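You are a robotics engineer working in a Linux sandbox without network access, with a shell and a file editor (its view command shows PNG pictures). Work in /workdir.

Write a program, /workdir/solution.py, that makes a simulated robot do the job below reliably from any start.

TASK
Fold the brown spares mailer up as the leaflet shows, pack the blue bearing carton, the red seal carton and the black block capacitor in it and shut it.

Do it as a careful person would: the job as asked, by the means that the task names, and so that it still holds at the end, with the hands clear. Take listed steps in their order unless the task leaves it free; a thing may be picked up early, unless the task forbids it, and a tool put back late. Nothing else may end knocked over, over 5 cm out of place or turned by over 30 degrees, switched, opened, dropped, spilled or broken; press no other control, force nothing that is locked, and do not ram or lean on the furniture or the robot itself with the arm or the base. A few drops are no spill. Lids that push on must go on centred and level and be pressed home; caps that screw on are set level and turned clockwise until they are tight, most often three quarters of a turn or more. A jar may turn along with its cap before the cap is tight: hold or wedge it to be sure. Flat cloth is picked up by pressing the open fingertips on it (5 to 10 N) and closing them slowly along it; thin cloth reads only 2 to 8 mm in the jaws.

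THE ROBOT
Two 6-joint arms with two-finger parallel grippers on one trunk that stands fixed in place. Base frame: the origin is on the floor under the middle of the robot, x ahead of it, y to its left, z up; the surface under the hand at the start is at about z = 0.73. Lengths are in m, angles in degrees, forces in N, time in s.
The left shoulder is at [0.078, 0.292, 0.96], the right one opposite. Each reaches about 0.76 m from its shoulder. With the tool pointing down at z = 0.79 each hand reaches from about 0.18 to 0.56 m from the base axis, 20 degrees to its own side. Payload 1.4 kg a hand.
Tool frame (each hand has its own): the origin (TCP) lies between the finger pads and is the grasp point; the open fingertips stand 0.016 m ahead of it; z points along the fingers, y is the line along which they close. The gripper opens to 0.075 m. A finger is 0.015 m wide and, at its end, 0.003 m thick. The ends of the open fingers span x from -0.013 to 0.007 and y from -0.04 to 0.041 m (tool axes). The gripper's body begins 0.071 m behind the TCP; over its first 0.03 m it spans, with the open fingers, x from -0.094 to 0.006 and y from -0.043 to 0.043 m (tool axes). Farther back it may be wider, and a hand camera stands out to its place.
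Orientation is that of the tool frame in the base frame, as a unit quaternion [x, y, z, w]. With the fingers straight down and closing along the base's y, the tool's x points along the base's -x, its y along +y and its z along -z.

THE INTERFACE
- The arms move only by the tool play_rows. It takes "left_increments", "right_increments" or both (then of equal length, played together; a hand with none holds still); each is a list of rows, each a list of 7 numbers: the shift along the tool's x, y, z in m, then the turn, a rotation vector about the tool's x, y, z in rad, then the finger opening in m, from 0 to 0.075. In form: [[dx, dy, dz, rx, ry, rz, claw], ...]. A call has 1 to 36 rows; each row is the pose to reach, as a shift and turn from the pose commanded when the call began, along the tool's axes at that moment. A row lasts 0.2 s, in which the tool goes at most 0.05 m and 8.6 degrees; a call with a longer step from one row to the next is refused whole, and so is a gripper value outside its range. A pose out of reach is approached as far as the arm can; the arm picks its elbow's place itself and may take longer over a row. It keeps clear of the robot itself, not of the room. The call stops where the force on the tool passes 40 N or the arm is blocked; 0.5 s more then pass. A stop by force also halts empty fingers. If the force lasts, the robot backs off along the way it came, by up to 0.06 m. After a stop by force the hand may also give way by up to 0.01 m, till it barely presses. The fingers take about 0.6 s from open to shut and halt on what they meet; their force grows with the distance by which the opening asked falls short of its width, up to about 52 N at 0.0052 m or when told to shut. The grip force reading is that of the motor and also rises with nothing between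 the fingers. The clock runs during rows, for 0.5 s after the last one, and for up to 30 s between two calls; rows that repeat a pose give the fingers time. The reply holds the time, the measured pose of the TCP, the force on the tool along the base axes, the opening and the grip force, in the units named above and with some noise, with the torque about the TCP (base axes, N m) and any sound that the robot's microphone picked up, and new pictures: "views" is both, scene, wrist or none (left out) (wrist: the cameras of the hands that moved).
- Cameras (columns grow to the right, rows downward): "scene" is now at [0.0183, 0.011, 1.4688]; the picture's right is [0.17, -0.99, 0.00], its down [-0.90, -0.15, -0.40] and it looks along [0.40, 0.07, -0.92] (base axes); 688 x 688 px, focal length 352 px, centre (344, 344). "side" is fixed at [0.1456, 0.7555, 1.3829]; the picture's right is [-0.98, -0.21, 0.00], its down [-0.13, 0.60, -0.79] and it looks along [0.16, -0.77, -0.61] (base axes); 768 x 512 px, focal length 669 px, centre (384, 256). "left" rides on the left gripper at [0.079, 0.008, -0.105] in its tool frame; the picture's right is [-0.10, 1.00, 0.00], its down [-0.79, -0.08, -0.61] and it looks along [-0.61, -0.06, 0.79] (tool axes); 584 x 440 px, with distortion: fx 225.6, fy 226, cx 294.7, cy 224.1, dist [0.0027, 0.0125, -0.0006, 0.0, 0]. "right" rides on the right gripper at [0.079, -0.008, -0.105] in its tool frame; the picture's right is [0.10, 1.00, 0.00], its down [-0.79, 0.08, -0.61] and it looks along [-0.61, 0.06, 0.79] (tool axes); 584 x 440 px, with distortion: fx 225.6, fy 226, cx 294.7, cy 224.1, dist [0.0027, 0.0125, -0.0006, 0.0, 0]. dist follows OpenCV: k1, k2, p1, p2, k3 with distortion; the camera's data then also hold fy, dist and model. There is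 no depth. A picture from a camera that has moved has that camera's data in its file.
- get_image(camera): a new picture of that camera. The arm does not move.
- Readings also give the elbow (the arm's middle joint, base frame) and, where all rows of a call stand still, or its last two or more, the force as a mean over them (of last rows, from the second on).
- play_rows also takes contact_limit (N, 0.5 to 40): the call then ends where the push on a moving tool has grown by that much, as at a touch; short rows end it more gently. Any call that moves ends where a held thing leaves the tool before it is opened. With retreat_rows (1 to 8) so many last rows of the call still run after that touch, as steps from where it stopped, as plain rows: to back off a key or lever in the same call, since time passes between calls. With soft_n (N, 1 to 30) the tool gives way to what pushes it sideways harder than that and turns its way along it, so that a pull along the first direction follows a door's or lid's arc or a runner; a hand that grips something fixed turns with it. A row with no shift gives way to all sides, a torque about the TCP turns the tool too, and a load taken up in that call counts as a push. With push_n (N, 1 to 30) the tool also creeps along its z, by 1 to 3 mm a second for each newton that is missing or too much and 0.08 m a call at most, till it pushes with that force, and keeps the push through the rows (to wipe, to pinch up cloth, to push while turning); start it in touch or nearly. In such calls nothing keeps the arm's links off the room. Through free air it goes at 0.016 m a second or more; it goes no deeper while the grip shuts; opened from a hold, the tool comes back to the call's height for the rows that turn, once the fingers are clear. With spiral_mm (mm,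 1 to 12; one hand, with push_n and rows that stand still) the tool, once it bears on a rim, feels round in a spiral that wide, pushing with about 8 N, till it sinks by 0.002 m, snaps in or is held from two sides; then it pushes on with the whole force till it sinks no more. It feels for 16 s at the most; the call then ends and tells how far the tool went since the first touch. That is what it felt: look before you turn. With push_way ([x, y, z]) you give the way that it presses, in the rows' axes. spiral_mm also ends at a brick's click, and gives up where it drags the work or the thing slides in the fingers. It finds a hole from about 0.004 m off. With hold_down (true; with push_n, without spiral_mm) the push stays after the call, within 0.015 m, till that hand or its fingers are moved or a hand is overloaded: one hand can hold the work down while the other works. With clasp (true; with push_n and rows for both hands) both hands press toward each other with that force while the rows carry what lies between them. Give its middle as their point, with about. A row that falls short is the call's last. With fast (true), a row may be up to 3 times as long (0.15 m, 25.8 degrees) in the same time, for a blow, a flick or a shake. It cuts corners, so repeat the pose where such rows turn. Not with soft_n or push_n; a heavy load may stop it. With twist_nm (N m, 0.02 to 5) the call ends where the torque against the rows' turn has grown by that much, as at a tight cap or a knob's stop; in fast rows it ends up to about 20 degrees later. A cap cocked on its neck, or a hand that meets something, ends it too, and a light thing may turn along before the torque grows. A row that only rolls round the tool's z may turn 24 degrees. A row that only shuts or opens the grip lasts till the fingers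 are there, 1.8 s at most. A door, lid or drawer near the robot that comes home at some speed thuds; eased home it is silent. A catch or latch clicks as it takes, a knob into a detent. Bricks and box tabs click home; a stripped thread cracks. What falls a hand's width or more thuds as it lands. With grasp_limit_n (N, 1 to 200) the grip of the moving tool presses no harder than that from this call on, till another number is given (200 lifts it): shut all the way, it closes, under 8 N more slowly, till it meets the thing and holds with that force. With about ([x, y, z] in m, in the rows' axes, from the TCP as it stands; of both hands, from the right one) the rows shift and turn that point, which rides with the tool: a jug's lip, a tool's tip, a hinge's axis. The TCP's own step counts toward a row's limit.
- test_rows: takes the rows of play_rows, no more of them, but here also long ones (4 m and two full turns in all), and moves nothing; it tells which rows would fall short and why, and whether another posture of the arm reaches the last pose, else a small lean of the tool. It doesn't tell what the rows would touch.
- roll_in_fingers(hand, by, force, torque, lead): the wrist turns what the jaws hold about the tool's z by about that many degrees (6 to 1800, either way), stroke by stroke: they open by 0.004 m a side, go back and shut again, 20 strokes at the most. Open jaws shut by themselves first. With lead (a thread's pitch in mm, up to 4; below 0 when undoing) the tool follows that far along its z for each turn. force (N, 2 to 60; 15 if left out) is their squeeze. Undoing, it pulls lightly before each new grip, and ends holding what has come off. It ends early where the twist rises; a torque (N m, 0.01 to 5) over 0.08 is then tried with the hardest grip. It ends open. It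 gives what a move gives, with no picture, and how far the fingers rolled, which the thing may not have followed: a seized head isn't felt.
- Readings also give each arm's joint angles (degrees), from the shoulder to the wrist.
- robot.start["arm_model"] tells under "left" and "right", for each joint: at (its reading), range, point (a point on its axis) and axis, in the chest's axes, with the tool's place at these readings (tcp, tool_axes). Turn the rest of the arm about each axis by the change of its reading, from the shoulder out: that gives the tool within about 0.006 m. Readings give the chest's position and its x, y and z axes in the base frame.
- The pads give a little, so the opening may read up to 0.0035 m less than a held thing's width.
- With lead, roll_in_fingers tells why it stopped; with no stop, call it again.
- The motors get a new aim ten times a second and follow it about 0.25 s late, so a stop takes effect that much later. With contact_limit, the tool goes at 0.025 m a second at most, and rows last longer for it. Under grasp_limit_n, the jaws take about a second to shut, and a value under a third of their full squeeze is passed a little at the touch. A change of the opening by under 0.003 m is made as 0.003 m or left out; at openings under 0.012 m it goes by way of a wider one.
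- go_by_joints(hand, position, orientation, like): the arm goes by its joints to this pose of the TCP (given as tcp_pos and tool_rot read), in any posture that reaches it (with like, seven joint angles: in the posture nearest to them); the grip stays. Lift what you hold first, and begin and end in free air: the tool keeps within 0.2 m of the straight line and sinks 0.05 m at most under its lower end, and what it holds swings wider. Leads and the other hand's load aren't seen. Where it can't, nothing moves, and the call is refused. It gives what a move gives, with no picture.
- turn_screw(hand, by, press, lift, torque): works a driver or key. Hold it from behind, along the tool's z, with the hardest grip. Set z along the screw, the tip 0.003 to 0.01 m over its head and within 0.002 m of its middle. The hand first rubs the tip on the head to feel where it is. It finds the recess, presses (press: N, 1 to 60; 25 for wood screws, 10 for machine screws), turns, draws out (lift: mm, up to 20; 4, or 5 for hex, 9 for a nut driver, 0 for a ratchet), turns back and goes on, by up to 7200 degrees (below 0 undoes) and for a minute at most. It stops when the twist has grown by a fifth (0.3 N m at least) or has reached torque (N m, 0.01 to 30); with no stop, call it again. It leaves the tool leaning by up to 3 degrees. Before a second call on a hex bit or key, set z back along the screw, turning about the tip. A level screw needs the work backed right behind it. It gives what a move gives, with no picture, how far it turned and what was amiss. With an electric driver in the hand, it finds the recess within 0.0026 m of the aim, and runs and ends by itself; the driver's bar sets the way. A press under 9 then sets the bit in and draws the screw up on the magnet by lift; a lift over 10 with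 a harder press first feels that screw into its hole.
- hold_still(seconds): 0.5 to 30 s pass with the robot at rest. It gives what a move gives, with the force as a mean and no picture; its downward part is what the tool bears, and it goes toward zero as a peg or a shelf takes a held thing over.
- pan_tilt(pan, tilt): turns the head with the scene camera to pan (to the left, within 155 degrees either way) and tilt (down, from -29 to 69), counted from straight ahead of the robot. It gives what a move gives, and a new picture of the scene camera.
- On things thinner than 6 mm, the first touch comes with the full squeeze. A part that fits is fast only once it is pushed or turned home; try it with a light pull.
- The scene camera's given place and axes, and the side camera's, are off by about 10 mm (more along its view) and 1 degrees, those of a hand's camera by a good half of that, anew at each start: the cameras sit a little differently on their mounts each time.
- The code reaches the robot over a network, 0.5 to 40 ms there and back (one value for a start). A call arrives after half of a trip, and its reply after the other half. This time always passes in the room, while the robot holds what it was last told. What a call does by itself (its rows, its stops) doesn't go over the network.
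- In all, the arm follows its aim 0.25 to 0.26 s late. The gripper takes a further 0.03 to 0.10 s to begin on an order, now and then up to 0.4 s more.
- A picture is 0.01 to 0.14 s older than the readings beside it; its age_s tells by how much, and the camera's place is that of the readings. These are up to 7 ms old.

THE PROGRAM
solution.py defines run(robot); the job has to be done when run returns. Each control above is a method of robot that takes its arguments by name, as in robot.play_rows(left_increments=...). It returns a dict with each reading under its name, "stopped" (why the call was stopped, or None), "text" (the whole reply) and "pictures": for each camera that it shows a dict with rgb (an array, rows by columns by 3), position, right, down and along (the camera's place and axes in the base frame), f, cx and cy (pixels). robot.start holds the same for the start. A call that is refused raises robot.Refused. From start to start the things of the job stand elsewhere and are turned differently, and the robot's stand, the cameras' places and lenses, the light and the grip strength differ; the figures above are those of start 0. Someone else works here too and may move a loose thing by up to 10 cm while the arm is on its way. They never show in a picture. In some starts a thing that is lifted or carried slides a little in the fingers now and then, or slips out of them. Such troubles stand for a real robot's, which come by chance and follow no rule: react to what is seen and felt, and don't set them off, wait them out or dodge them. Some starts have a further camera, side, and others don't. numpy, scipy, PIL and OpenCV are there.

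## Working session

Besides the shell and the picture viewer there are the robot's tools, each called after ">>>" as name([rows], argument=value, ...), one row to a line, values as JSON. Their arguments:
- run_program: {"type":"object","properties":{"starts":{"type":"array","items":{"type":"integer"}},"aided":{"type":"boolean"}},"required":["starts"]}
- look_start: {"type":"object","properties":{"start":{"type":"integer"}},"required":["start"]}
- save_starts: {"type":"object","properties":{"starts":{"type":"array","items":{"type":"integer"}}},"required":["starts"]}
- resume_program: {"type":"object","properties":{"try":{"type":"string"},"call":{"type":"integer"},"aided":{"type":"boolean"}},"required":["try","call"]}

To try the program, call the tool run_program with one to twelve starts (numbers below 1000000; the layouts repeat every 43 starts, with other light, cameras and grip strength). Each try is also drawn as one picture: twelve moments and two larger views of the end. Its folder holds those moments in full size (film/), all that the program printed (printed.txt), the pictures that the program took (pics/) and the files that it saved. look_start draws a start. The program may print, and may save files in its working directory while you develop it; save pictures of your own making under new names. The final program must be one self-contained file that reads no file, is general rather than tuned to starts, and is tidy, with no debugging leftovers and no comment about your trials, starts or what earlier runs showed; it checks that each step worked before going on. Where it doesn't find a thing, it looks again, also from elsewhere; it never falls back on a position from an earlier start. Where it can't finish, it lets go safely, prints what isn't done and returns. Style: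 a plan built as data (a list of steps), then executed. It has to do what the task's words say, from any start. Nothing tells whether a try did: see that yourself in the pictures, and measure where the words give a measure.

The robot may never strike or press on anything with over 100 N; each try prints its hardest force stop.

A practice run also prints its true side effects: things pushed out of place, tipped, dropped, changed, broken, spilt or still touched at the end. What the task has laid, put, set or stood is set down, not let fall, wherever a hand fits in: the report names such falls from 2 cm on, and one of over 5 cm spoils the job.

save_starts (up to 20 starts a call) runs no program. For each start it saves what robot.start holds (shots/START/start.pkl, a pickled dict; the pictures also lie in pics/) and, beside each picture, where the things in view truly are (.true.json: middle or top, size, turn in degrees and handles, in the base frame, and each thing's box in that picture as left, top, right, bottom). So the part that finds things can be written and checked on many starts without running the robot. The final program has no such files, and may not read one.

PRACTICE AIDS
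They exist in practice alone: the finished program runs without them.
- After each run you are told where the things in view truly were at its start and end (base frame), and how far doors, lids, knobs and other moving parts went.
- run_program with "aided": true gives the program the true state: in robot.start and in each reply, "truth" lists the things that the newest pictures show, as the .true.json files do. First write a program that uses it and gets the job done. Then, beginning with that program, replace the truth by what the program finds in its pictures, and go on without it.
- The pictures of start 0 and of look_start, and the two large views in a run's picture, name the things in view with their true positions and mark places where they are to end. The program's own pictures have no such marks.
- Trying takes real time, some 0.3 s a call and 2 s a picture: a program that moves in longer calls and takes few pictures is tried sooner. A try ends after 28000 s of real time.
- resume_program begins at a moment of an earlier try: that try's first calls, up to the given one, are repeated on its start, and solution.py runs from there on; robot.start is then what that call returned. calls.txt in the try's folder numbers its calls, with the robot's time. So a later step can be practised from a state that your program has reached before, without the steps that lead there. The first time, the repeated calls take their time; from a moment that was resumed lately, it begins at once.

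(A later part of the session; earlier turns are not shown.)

```bash
cd /workdir && ls && ls dev tools && cat dev/lib0.py && cat dev/kin.py
```

```text
dev
pics
runs
shots
solution.py
start0
tools
dev:
e1.py
e10.py
e11.py
e12.py
e13.py
e14.py
e15.py
e16.py
e17.py
e18.py
e19.py
e2.py
e20.py
e21.py
e3.py
e4.py
e5.py
e6.py
e7.py
e8.py
e9.py
kin.py
lib0.py
st.py

tools:
geo.py
search.py
sheet.py
sim.py
tr.py
import numpy as np, os, sys, time, pickle
from scipy.spatial.transform import Rotation as Rot
np.set_printoptions(precision=4,suppress=True,linewidth=200)
def rx(a): return Rot.from_euler('x',a,degrees=True).as_matrix()
def ry(a): return Rot.from_euler('y',a,degrees=True).as_matrix()
def rz(a): return Rot.from_euler('z',a,degrees=True).as_matrix()
def pose(R=np.eye(3),p=(0,0,0)):
    T=np.eye(4);T[:3,:3]=R;T[:3,3]=p;return T
inv=np.linalg.inv
DOWN=np.diag([-1.,1,-1])
TIP=np.array([0,0,0.016])
def tip_pose(R,p): return pose(R,np.array(p)-R@TIP)
class Bot:
    def __init__(s,robot):
        s.robot=robot; s.r=robot.start; s.log=[]; s.n=0
        s.cmd={h:s.meas(h) for h in('left','right')}
        s.claw={h:min(0.075,s.r[h+'_opening']) for h in s.cmd}
        s.truth={}
        s.note()
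    def note(s):
        if 'truth' in s.r: s.truth={t['name'].replace('brown spares mailer','m'):t for t in s.r['truth']}
    def meas(s,h): return pose(Rot.from_quat(s.r[h+'_tool_rot']).as_matrix(),s.r[h+'_tcp_pos'])
    def tip(s,h): return (s.meas(h)@[*TIP,1])[:3]
    def call(s,name,**kw):
        new=getattr(s.robot,name)(**kw); s.r={**s.r,**new} if name=='get_image' else new; s.n+=1; s.note()
        [print('  >>',k,v) for k,v in s.r.items() if not any(q in k for q in('left_','right_','chest','head','joints allow','truth','text','pictures','stopped','taken','stops so','arm_model')) and k!='t']
        s.log.append((name,{k:v for k,v in kw.items()},{k:v for k,v in s.r.items() if k not in('pictures',)},{h:T.copy() for h,T in s.cmd.items()}))
        s.save(); return s.r
    def move(s,left=None,right=None,v=0.15,w=35,hold=0,**kw):
        paths={h:p for h,p in(('left',left),('right',right)) if p is not None}
        paths={h:([p] if not isinstance(p,list) else p) for h,p in paths.items()}
        paths={h:[(q if isinstance(q,tuple) else (q,None)) for q in p] for h,p in paths.items()}
        N=max(len(p) for p in paths.values()); seq={h:[] for h in paths}
        cur={h:(s.cmd[h],s.claw[h]) for h in paths}
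        for i in range(N):
            n=1;seg={}
            for h,p in paths.items():
                T,c=p[min(i,len(p)-1)]; A,c0=cur[h]
                if T is None:T=A
                if c is None:c=c0
                d=T[:3,3]-A[:3,3]; rv=Rot.from_matrix(A[:3,:3].T@T[:3,:3]).as_rotvec()
                n=max(n,int(np.ceil(np.linalg.norm(d)/(v*.2)-1e-6)),int(np.ceil(np.degrees(np.linalg.norm(rv))/(w*.2)-1e-6)))
                seg[h]=(A,d,rv,c0,c); cur[h]=(T,c)
            for h,(A,d,rv,c0,c) in seg.items():
                for k in range(1,n+1): seq[h].append((pose(A[:3,:3]@Rot.from_rotvec(rv*k/n).as_matrix(),A[:3,3]+d*k/n),c0+(c-c0)*k/n))
        for h in seq: seq[h]+= [seq[h][-1]]*hold
        L=len(next(iter(seq.values()))); views=kw.pop('views',None)
        for a in range(0,L,36):
            args=dict(kw)
            for h in seq:
                I=inv(s.cmd[h]); rows=[]
                for T,c in seq[h][a:a+36]:
                    D=I@T; rows.append([*map(float,D[:3,3]),*map(float,Rot.from_matrix(D[:3,:3]).as_rotvec()),float(np.clip(c,0,.075))])
                args[h+'_increments']=rows; s.cmd[h],s.claw[h]=seq[h][a:a+36][-1]
            if views and a+36>=L: args['views']=views
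            s.call('play_rows',**args)
            far=[(k,v) for k,v in s.r.items() if 'out of reach' in k]
            if s.r['stopped'] or far:
                print('STOP',s.r['stopped'],far)
                for h in seq: s.cmd[h]=s.meas(h)
                break
        return s.r
    def show(s,h,tag=''):
        M=s.meas(h);C=s.cmd[h]
        print(f"{s.n} t{s.r['t']} {tag} {h[0]} tip",(s.tip(h)*1000).round(1),'err',((M[:3,3]-C[:3,3])*1000).round(1),np.degrees(Rot.from_matrix(M[:3,:3]@C[:3,:3].T).as_rotvec()).round(1),'F',s.r[h+'_force'],'op',s.r[h+'_opening'])
    def angles(s):
        print('   ',{n[2:]:t['now'] for n,t in s.truth.items() if 'now' in t and abs(t['now'])>.4}, (s.truth['m']['centre'],s.truth['m']['yaw'],s.truth['m']['tilt']) if 'm' in s.truth else '')
    def box(s):
        m=s.truth['m']; return pose(rz(m['yaw']),[*m['centre'][:2],0.73])
    def save(s): pickle.dump((s.log,s.cmd,s.claw),open('log.pkl','wb'))
def unit(v): v=np.array(v,float); return v/np.linalg.norm(v)
def frame(z,x):
    z=unit(z); x=np.array(x,float); x=unit(x-z*(x@z)); return np.column_stack([x,np.cross(z,x),z])
def sind(a): return np.sin(np.radians(a))
def cosd(a): return np.cos(np.radians(a))
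def tp(B,p,z,x): return B@tip_pose(frame(z,x),np.array(p)/1e3)
def resumed(robot,run,n):
    b=Bot(robot); log=pickle.load(open(f'/workdir/runs/{run}/log.pkl','rb'))[0][:n]; b.cmd=log[-1][3]; b.log=log; b.n=n
    for name,kw,r,c in log:
        for h in b.claw:
            if h+'_increments' in kw: b.claw[h]=kw[h+'_increments'][-1][6]
        if 'truth' in r: b.truth={t['name'].replace('brown spares mailer','m'):t for t in r['truth']}
    return b
SIGN={'left':1,'right':-1}
LO=np.array([-148,-88,2,-88,2,-118.]);HI=np.array([173,118,175,88,178,118.])
def ik(h,T):
    s=SIGN[h]; x,z=T[:3,0],T[:3,2]
    W=T[:3,3]-0.1663*z-0.0442*x
    d=W-np.array([0.06,0.3*s,0.96]); a=np.arctan2(d[1],d[0])
    e=np.array([np.cos(a),np.sin(a),0]); n=np.array([-np.sin(a),np.cos(a),0])
    u=np.array([z@e,z[2]]); u/=np.linalg.norm(u)+1e-12
    r,k=np.hypot(d[0],d[1])-0.02-0.0739*u[0],d[2]-0.0739*u[1]
    L=np.hypot(r,k); A,B=0.264,0.2523
    c=(L*L-A*A-B*B)/(2*A*B); el=np.arccos(np.clip(c,-1,1))
    q2=np.arctan2(r,k)-np.arctan2(B*np.sin(el),A+B*np.cos(el))
    q3=np.degrees(el)+13.76
    q4=(np.degrees(np.arctan2(u[0],u[1]))%360)-np.degrees(q2)-q3
    q5=90+s*np.degrees(np.arcsin(np.clip(z@n,-1,1)))
    a5=np.cross(n,z); a5/=np.linalg.norm(a5)+1e-12
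    q6=np.degrees(np.arctan2(np.cross(a5,x)@z,a5@x))
    return np.array([-s*np.degrees(a),np.degrees(q2),q3,q4,q5,-s*q6]),L
def fk(h,q):
    s=SIGN[h]; a=-s*q[0]; up=np.array([0,0,1.])
    e=np.array([cosd(a),sind(a),0]); n=np.cross(up,e)
    way=lambda t: sind(t)*e+cosd(t)*up
    O=np.array([0.06,0.3*s,0.96]); S=O+0.02*e; E=S+0.264*way(q[1]); J=E+0.2523*way(q[1]+q[2]-13.76)
    u=way(q[1]+q[2]+q[3]); W=J+0.0739*u; a5=np.cross(n,u)
    z=cosd(s*(q[4]-90))*u+sind(s*(q[4]-90))*n
    x=cosd(-s*q[5])*a5+sind(-s*q[5])*np.cross(z,a5)
    T=pose(np.column_stack([x,np.cross(z,x),z]),W+0.1663*z+0.0442*x)
    return T,np.array([O,S,E,J,W,W]),np.array([-s*up,n,n,n,-s*a5,-s*z])
def jac(h,q,p):
    T,P,A=fk(h,q); return np.cross(A,p-P).T,A.T
KJ=np.array([330,360,450,16,14,11.])
def press(h,T,F):
    q=ik(h,T)[0]; Jv=jac(h,q,(T@[*TIP,1])[:3])[0]
    return fk(h,q+np.degrees(Jv.T@F/KJ))[0]
def load(h,T,F,off):
    q=ik(h,T)[0]; Jv=jac(h,q,(T@[*(np.array(off)/1e3),1])[:3])[0]
    return fk(h,q+np.degrees(Jv.T@np.array(F,float)/KJ))[0]
def fp(B,p,z,x,off):
    R=frame(z,x); return B@pose(R,np.array(p)/1e3-R@np.array(off)/1e3)
def at(B,p,R,off=(0,0,16)): return B@pose(R,np.array(p)/1e3-R@np.array(off)/1e3)
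def Rh(s,lean=0,az=0,roll=0):
    "s=+1 right side of the box; lean toward azimuth az (0 outward, 90 toward the robot); roll 0 = camera toward the robot, 90 = camera outward"
    d=np.array([s*cosd(az),-sind(az),0]); ax=np.cross([0,0,1.],d)
    return Rot.from_rotvec(np.radians(lean)*ax).as_matrix()@rz(s*roll)@frame((0,0,-1),(0,-1,0))
```

```bash
cd /workdir && cat dev/st.py && cat dev/e21.py
```

```text
HINGES={'f':('front wall',None,(0,-51.6),(-1,0),180),'b':('back wall',None,(0,51.6),(1,0),180),'lid':('lid','b',(0,114.5),(1,0),164),'tuck':('tuck flap','lid',(0,214),(1,0),155)}
for k,sx,n in(('l',-1,'left'),('r',1,'right')):
    for key,nm,par,x,w in(('ef','front ear','f',90,57),('eb','back ear','b',90,57),('w','lid wing','lid',82.2,91),('o','outer wall',None,93.3,103),('t','wall top','o'+k,156.3,98),('i','inner wall','t'+k,163.1,96)):
        HINGES[key+k]=(n+' '+nm,par,(sx*x,0),(0,-sx),w)
def panel(k,A):
    if k is None: return pose(p=(0,0,1.5))
    _,par,p,ax,_=HINGES[k]; R=Rot.from_rotvec(np.radians(A.get(k,0))*np.array([*ax,0.])).as_matrix(); p=np.array([*p,0.])
    return panel(par,A)@pose(R,p-R@p)
def spot(k,A,p): return (panel(k,A)@[*p,1])[:3]
def setof(q): return max(0,.62*(q-14.5))
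def effort(k,A,p,rest=0):
    "force at p on panel k that holds it at A[k]"
    T=panel(k,A); _,_,h,ax,w=HINGES[k]; r=abs(np.cross([*ax,0],np.array([p[0]-h[0],p[1]-h[1],0]))[2])
    return T[:3,2]*1.43*w*np.radians(max(0,A[k]-max(rest,setof(A[k]))))/r
HAND_OF={1:'right',-1:'left'}; K={1:'r',-1:'l'}; TIPM=(0,0,16)
class Job:
    def __init__(s,b): s.b=b; s.A={}; s.look()
    def look(s,tag=None,views='scene'):
        b=s.b
        if views: b.call('get_image',camera=views)
        s.B=b.box(); s.A.update({k:b.truth['m '+v[0]]['now'] for k,v in HINGES.items() if 'm '+v[0] in b.truth})
        if tag: s.say(tag)
    def say(s,tag):
        b=s.b; m=b.truth['m']; print(b.n,tag,' '.join(f'{k}={a:.0f}' for k,a in s.A.items() if abs(a)>2.5),'|',*np.round(m['centre'],3),m['yaw'],m['tilt'],'|',*[f'{h[0]}{s.tip(h).round(0).astype(int)}{np.round(s.B[:3,:3].T@b.r[h+"_force"]).astype(int)}' for h in SIGN],b.robot.hits() if 'Sim' in globals() else '')
        if 'Sim' in globals(): b.robot.snap()
    def tip(s,h,off=TIPM): return (inv(s.B)@s.b.meas(h)@[*np.array(off)/1e3,1])[:3]*1e3
    def T(s,h,p,R,F=None,off=TIPM):
        T=at(s.B,p,R,off); return T if F is None else load(h,T,s.B[:3,:3]@F,off)
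    def go(s,h,path,**kw): return s.b.move(**{h:path},**kw)
    def park(s,h): return tip_pose(DOWN,[.27,.27*SIGN[h],.93])
    def hold_pose(s,g,a=89,F=0,up=0,r=32,tilt=0):
        X,L={1:(57,27),-1:(49,36)}[g]; p=np.array((g*(X+(r-32)*.5),-51.6-r*cosd(a),1.5+r*sind(a))); c=np.array((g*93,0,0)); Q=ry(g*tilt)
        return s.T(HAND_OF[g],c+Q@(p-c)+[0,0,up],Q@rx(90-a)@Rh(g,L,0,90),(0,0,-F))
    def hold(s,g,F=14):
        h=HAND_OF[g]; a=max(s.A['f'],75)
        s.go(h,[(s.hold_pose(g,a,r=110),.04),s.hold_pose(g,a)]); s.go(h,(None,0.),grasp_limit_n=200)
        s.go(h,s.hold_pose(g,89,F))
    def unhold(s,g):
        h=HAND_OF[g]; s.go(h,s.hold_pose(g)); s.go(h,(None,.04)); s.go(h,[s.hold_pose(g,r=130),s.park(h)])
    def swap(s,g):
        s.hold(g,0); s.look('both'); s.unhold(-g); s.go(HAND_OF[g],s.hold_pose(g,F=14)); s.look('swapped')
    def stroke(s,h,k,p,R,angles,A=None,d=6,gain=1,**kw):
        path=[]
        for q in angles:
            Q={**s.A,**(A or {}),k:q}; path.append(s.T(h,spot(k,Q,(*p,-d)),R,gain*effort(k,Q,p,s.A[k])))
        s.go(h,path,**kw)
    def front_ear(s,g,top=150):
        h=HAND_OF[g]; k='ef'+K[g]; R=Rh(g,32,0,60); p=(g*124,-92); A=s.A
        s.go(h,[(s.T(h,spot(k,A,(*p,-30))+[0,0,70],R),0),s.T(h,spot(k,A,(*p,-22)),R)])
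        s.stroke(h,k,p,R,np.linspace(10,top,9),v=.08); s.look('ear')
        s.stroke(h,k,p,R,(top-40,top-70),d=18,gain=0); s.go(h,pose(p=(0,0,.08))@s.b.cmd[h]); s.look('ear rest')
    def outer(s,g):
        h=HAND_OF[g]; o=HAND_OF[-g]; R=Rh(g,40,0,0); k=K[g]
        s.b.move(**{o:s.hold_pose(-g,s.rest_f+8,0,60),h:[(s.T(h,(g*270,0,120),R),0),s.T(h,(g*260,0,14),R)]}); s.look('lifted')
        s.go(h,s.T(h,(g*185,0,14),R)); s.look('under')
        s.b.move(**{o:s.hold_pose(-g,88,14),h:s.T(h,(g*160,0,22),R)},v=.06); s.look('down')
        s.stroke(h,'o'+k,(g*145,0),R,(35,50),v=.08); s.look('50')
        s.stroke(h,'o'+k,(g*145,0),Rh(g,25),(70,92),v=.08); s.look('90')
    def roll(s,g,beta=25,y=-8):
        h=HAND_OF[g]; o=HAND_OF[-g]; k=K[g]; P=lambda x,z,l,w=0,b=0:s.T(h,(g*x,y,z),rx(b)@Rh(g,l),None,(0,w*g,16))
        B=s.B; s.b.move(**{o:s.hold_pose(-g,85,0,10,tilt=12),h:[(P(280,120,52),0),P(260,14,52)]}); s.look('lifted'); s.B=B
        s.go(h,P(197,14,52)); s.look('under'); s.B=B
        s.b.move(**{o:s.hold_pose(-g,89,14),h:P(192,24,52)},v=.06); s.look('down')
        for x,z,l,op,b in((178,55,52,0,0),(155,82,48,.02,.3),(122,97,35,.05,.7),(88,94,22,.075,1),(68,74,10,.075,1),(58,50,0,.075,1),(54,28,0,.075,1),(52,14,0,.075,1)):
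            s.go(h,(P(x,z,l,op*500+1.5,b*beta),op),v=.08); s.look(str((x,z)))
        s.go(h,(None,0.),grasp_limit_n=200); print(s.b.r[h+'_opening']); s.look('pinched')
        s.go(h,(None,.04)); s.go(h,[P(90,90,0,0,beta),s.park(h)]); s.look('away')
    def swing_pose(s,g,th,psi,F=(0,0,0),B=None,r=32,x=49,lean=36):
        p=np.array((g*x,51.6-103.2*cosd(th)+r*cosd(psi),1.5+103.2*sind(th)+r*sind(psi))); B=s.B if B is None else B
        return load(HAND_OF[g],at(B,p,rx(psi-90)@Rh(g,lean,0,90),TIPM),B[:3,:3]@F,TIPM)
    def back(s,g,top=140,psi=70):
        h=HAND_OF[g]; o=HAND_OF[-g]; R=rx(-10)@Rh(-g,25,0,90); B=s.B; pin=lambda z,F=None:s.T(o,(-g*55,103,z),R,F,(0,-39*g*-1,16))
        R=Rh(-g,25,0,90); pin=lambda z,F=None:s.T(o,(-g*55,143,z),R,F)
        s.go(o,[(pin(100),.075),pin(10)]); s.go(o,pin(1,(0,0,-22)),v=.02); s.look('pin')
        def Q(th,k=1,c=None):
            M=.0045*(.38*th+9) if th>15 else .0045*th; t=(M+.1)/.103; c=c or np.interp(th,(0,50,95,100,150),(0,3,3,14,10))
            return s.swing_pose(g,th,90+(psi-90)*max(0,th-90)/(top-90),k*np.array([0,t*sind(th)+c*cosd(th),t*cosd(th)-c*sind(th)]),B)
        s.go(h,[Q(q,c=2) for q in range(10,101,10)],v=.08); s.look('swing 100'); s.go(h,Q(100)); s.look('press')
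        s.go(o,[at(B,(-g*75,165,40),R,TIPM),at(B,(-g*190,170,120),R,TIPM),s.park(o)]); s.look('unpinned')
        for e in (115,135,top): s.go(h,[Q(e-10),Q(e)],v=.06); s.look(f'swing {e}')
        s.go(h,[Q(q,0) for q in range(top-20,19,-20)]+[s.swing_pose(g,0,92,(0,0,0),B)],v=.1); s.look('back down'); s.Bs=B
    def carry(s,g,x,y=0,yaw=-90,F=0):
        h=HAND_OF[g]; B=pose(rz(yaw),(x,y,.73)); s.B=s.__dict__.pop('Bs',s.B); T=inv(s.B)@s.hold_pose(g,88,0)
        s.go(h,[s.B@T,B@T]); s.B=B; s.go(h,s.hold_pose(g,88,F)); s.look('carried')
    def back_ear(s,g,top=150,ori=(52,25,0),ori2=(45,45,0)):
        h=HAND_OF[g]; k='eb'+K[g]; p=(g*124,88); A=dict(s.A); R=Rh(g,*ori)
        s.go(h,[(s.T(h,spot(k,A,(*p,-25))+[g*70,0,50],R),0),s.T(h,spot(k,A,(*p,-22)),R)]); s.look('behind')
        def Q(q,d=6,gain=1):
            W={**A,k:q,'b':A['b']+gain*np.interp(q,(0,20,60,90,150),(0,4,6,2,-6))}; u=np.clip((q-30)/90,0,1)
            return s.T(h,spot(k,W,(*p,-d)),Rh(g,*(np.array(ori)*(1-u)+u*np.array(ori2))),gain*effort(k,W,p))
        for a,e in((10,70),(90,top)): s.go(h,[Q(q) for q in range(a,e+1,20)],v=.08); s.look('ear')
        s.go(h,[Q(top-35,14,0),Q(top-70,18,0),s.T(h,(g*190,-20,90),Rh(g,*ori2))]); s.look('ear rest')
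    def ear_grip(s,g,b,e,phi=38,d=0,F=0,t=28,r=30):
        k='eb'+K[g]; P=panel(k,{'b':b,k:e}); z=P[:3,:3]@[-g*sind(phi),-cosd(phi),0]; x=P[:3,:3]@[g*cosd(phi),-sind(phi),0]
        return s.T(HAND_OF[g],(P@[g*(90+t),51.6+r,0,1])[:3]-d*z,frame(z,x),(0,0,-F))
    def erect(s,g,top=94):
        h=HAND_OF[g]; b,e=s.A['b'],84
        s.go(h,[(s.ear_grip(g,b,e,d=70),.05),s.ear_grip(g,b,e)]); s.look('at ear'); s.go(h,(None,0.),grasp_limit_n=200); s.look('ear held')
        s.go(h,[s.ear_grip(g,b+(top-b)*u,94,F=6*u) for u in (0,.33,.66,1)],v=.05,hold=1); s.look('erect')
    def unerect(s,g):
        h=HAND_OF[g]; s.go(h,(None,.03)); s.go(h,[s.ear_grip(g,88,80,d=70),s.park(h)]); s.look('ear off')
    def ears_pose(s,g,y,z,x=90,beta=38,F=0,tilt=0,up=0):
        c=np.array((g*93,0,0)); Q=ry(g*tilt)
        return s.T(HAND_OF[g],c+Q@(np.array((g*x,y,z))-c)+[0,0,up],Q@rx(beta)@Rh(g,0),(0,0,-F))
    def roll2(s,g,beta=25,y=-4):
        h=HAND_OF[g]; o=HAND_OF[-g]; P=lambda x,z,l,w=0,b=0:s.T(h,(g*x,y,z),rx(b)@Rh(g,l),None,(0,w*g,16))
        B=s.B; G=s.b.meas(o); c=(B@[-g*.093,0,0,1])[:3]; Q=B[:3,:3]@ry(-g*12)@B[:3,:3].T
        s.b.move(**{o:pose(Q,c-Q@c+[0,0,.012])@G,h:[(P(280,120,52),0),P(260,14,52)]}); s.look('lifted'); s.B=B
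        s.go(h,P(197,14,52)); s.look('under'); s.B=B
        s.b.move(**{o:load(o,G,(0,0,-10),TIPM),h:P(192,24,52)},v=.06); s.look('down')
        for x,z,l,op,b in((178,55,52,0,0),(155,82,48,.02,.3),(122,97,35,.05,.7),(88,94,22,.075,1),(68,74,10,.075,1),(58,50,0,.075,1),(54,28,0,.075,1),(52,14,0,.075,1)):
            s.go(h,(P(x,z,l,op*500+1.5,b*beta),op),v=.08); s.look(str((x,z)) if z<80 and x<100 else None)
        s.go(h,(None,0.),grasp_limit_n=200); print(s.b.r[h+'_opening']); s.look('pinched')
    def outer2(s,g,y=-4,a=82):
        h=HAND_OF[g]; o=HAND_OF[-g]; P=lambda x,z,l:s.T(h,(g*x,y,z),Rh(g,l))
        B=s.B; s.b.move(**{o:s.hold_pose(-g,a,0,10,tilt=12),h:[(P(280,120,52),0),P(260,14,52)]}); s.look('lifted'); s.B=B
        s.go(h,P(197,14,52)); s.b.move(**{o:s.hold_pose(-g,a,14),h:P(192,24,52)},v=.06); s.look('down')
        for p in((178,55,52),(155,82,48),(125,100,45),(92,105,45),(68,102,45)): s.go(h,P(*p),v=.08); s.look(str(p) if p[0]<80 else None)
        s.b.move(**{o:s.hold_pose(-g,89,14),h:[P(150,100,45),P(230,110,45)]}); s.look('outer rest')
    def flap(s,g,x,z,l,w=0,b=0,y=-4): return s.T(HAND_OF[g],(g*x,y,z),rx(b)@Rh(g,l),None,(0,w*g,16))
    def sweep(s,g,pts,beta=25,tag=None): s.go(HAND_OF[g],[(s.flap(g,x,z,l,op*500+1.5,b*beta),op) for x,z,l,op,b in pts],v=.08); s.look(tag)
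    def under(s,g):
        h=HAND_OF[g]; o=HAND_OF[-g]; P=lambda x,z,l:s.flap(g,x,z,l)
        B=s.B; G=s.b.meas(o); c=(B@[-g*.093,0,0,1])[:3]; Q=B[:3,:3]@ry(-g*12)@B[:3,:3].T
        s.b.move(**{o:pose(Q,c-Q@c+[0,0,.012])@G,h:[(P(280,120,52),0),P(260,14,52)]}); s.look('lifted'); s.B=B
        s.go(h,P(197,14,52)); s.b.move(**{o:load(o,G,(0,0,-8),TIPM),h:P(192,24,52)},v=.06); s.look('down')
    def raise_(s,g): s.sweep(g,((178,55,52,0,0),(155,82,48,.02,.3),(122,97,35,.05,.7),(92,95,22,.075,1)),tag='raised')
    def over(s,g):
        h=HAND_OF[g]; s.sweep(g,((68,74,10,.075,1),(58,50,0,.075,1),(54,28,0,.075,1),(52,14,0,.075,1)),tag='over')
        s.go(h,(None,0.),grasp_limit_n=200); print(s.b.r[h+'_opening']); s.look('pinched')
    def both_ears(s,g):
        h=HAND_OF[g]
        s.go(h,[(s.ears_pose(g,-5,65,94),.032),s.ears_pose(g,14,26,94)]); s.look('at')
        s.go(h,(s.ears_pose(g,14,26,92),.014)); s.go(h,(s.ears_pose(g,14,26,90),0),grasp_limit_n=200); s.look('both ears')
    def drag(s,g):
        h=HAND_OF[g]; s.go(h,s.ears_pose(g,14,26,F=10)); s.go(h,(None,0),grasp_limit_n=7); s.look('light')
        for y,z,F in((12,18,5),(9,10,6)): s.go(h,s.ears_pose(g,y,z,F=F),v=.03,hold=1); s.look('drag')
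        s.go(h,(None,0.),grasp_limit_n=200); s.go(h,s.ears_pose(g,7,8,F=10)); s.look('hard')
    def back_ear(s,g,ori=(52,25,0),ori2=(45,45,0),low=33):
        h=HAND_OF[g]; k='eb'+K[g]; p=(g*124,90); A=dict(s.A); R=Rh(g,*ori); A[k]=0
        e=spot(k,A,(g*124,95,-18)); e[2]=max(e[2],12)
        s.go(h,[(s.T(h,e+[g*70,0,50],R),0),s.T(h,e,R)]); s.look('behind')
        def Q(q,d=6,gain=1):
            W={**A,k:q,'b':np.interp(q,(0,20,60,90,140,175),(A['b'],A['b']+4,A['b']+8,A['b']+4,46,low))}; u=np.clip((q-30)/90,0,1)
            return s.T(h,spot(k,W,(*p,-d)),Rh(g,*(np.array(ori)*(1-u)+u*np.array(ori2))),gain*effort(k,W,p))
        for a,e in((10,70),(95,175)): s.go(h,[Q(q) for q in range(a,e+1,20)],v=.08); s.look('ear')
        s.go(h,[Q(140,14,0),Q(100,18,0),Q(75,18,0),s.T(h,(g*190,-20,90),Rh(g,*ori2))]); s.look('ear rest')
    def drag(s,g):
        h=HAND_OF[g]
        s.go(h,[(s.ears_pose(g,-5,65,92),.032),s.ears_pose(g,14,26,92)]); s.look('at')
        s.go(h,(s.ears_pose(g,14,26,91),.014)); s.go(h,(s.ears_pose(g,14,26,90),0),grasp_limit_n=6); s.look('light')
        for y,z,F in((12,18,3),(9,10,6)): s.go(h,s.ears_pose(g,y,z,F=F),v=.03,hold=1); s.look('drag')
        s.go(h,(None,0.),grasp_limit_n=200); s.go(h,s.ears_pose(g,7,8,F=3)); s.look('hard')
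def run(robot):
    b=resumed(robot,'043_start29',191); J=Job(b); h='right'; T=b.meas(h)
    J.go(h,(None,0.),grasp_limit_n=8,hold=2); J.look('light')
    J.go(h,load(h,pose(p=(0,0,-.004))@T,(0,0,-8),TIPM),v=.02,hold=2); J.look('drag')
    J.go(h,(None,0.),grasp_limit_n=200); J.look('hard'); print(b.r[h+'_opening'])
    if J.A['tr']<78: return
    J.go(h,T)
    J.go('left',(None,.016)); J.go('left',[b.cmd['left']@pose(p=(0,0,-.12)),J.park('left')]); J.look('ears free')
    J.under(-1); J.raise_(-1); h='left'; g=-1
    J.sweep(g,((68,74,10,.075,1),(58,50,0,.075,1),(54,28,0,.075,1),(52,18,0,.075,1)),tag='over')
    J.go(h,(None,0.),grasp_limit_n=7.5,hold=4); print(b.r[h+'_opening']); J.look('slow')
    J.go(h,(None,0.),grasp_limit_n=15,hold=2); print(b.r[h+'_opening']); J.look('15')
    T=b.meas(h); J.go(h,load(h,pose(p=(0,0,-.004))@T,(0,0,-10),TIPM),v=.02,hold=2); J.look('drag')
    J.go(h,(None,0.),grasp_limit_n=200); J.look('hard'); print(b.r[h+'_opening']); J.go(h,T)
    b.move(left=(None,.04),right=(None,.04)); b.move(**{h:[b.cmd[h]@pose(p=(0,0,-.1)),J.park(h)] for h in SIGN}); J.look('free')
```

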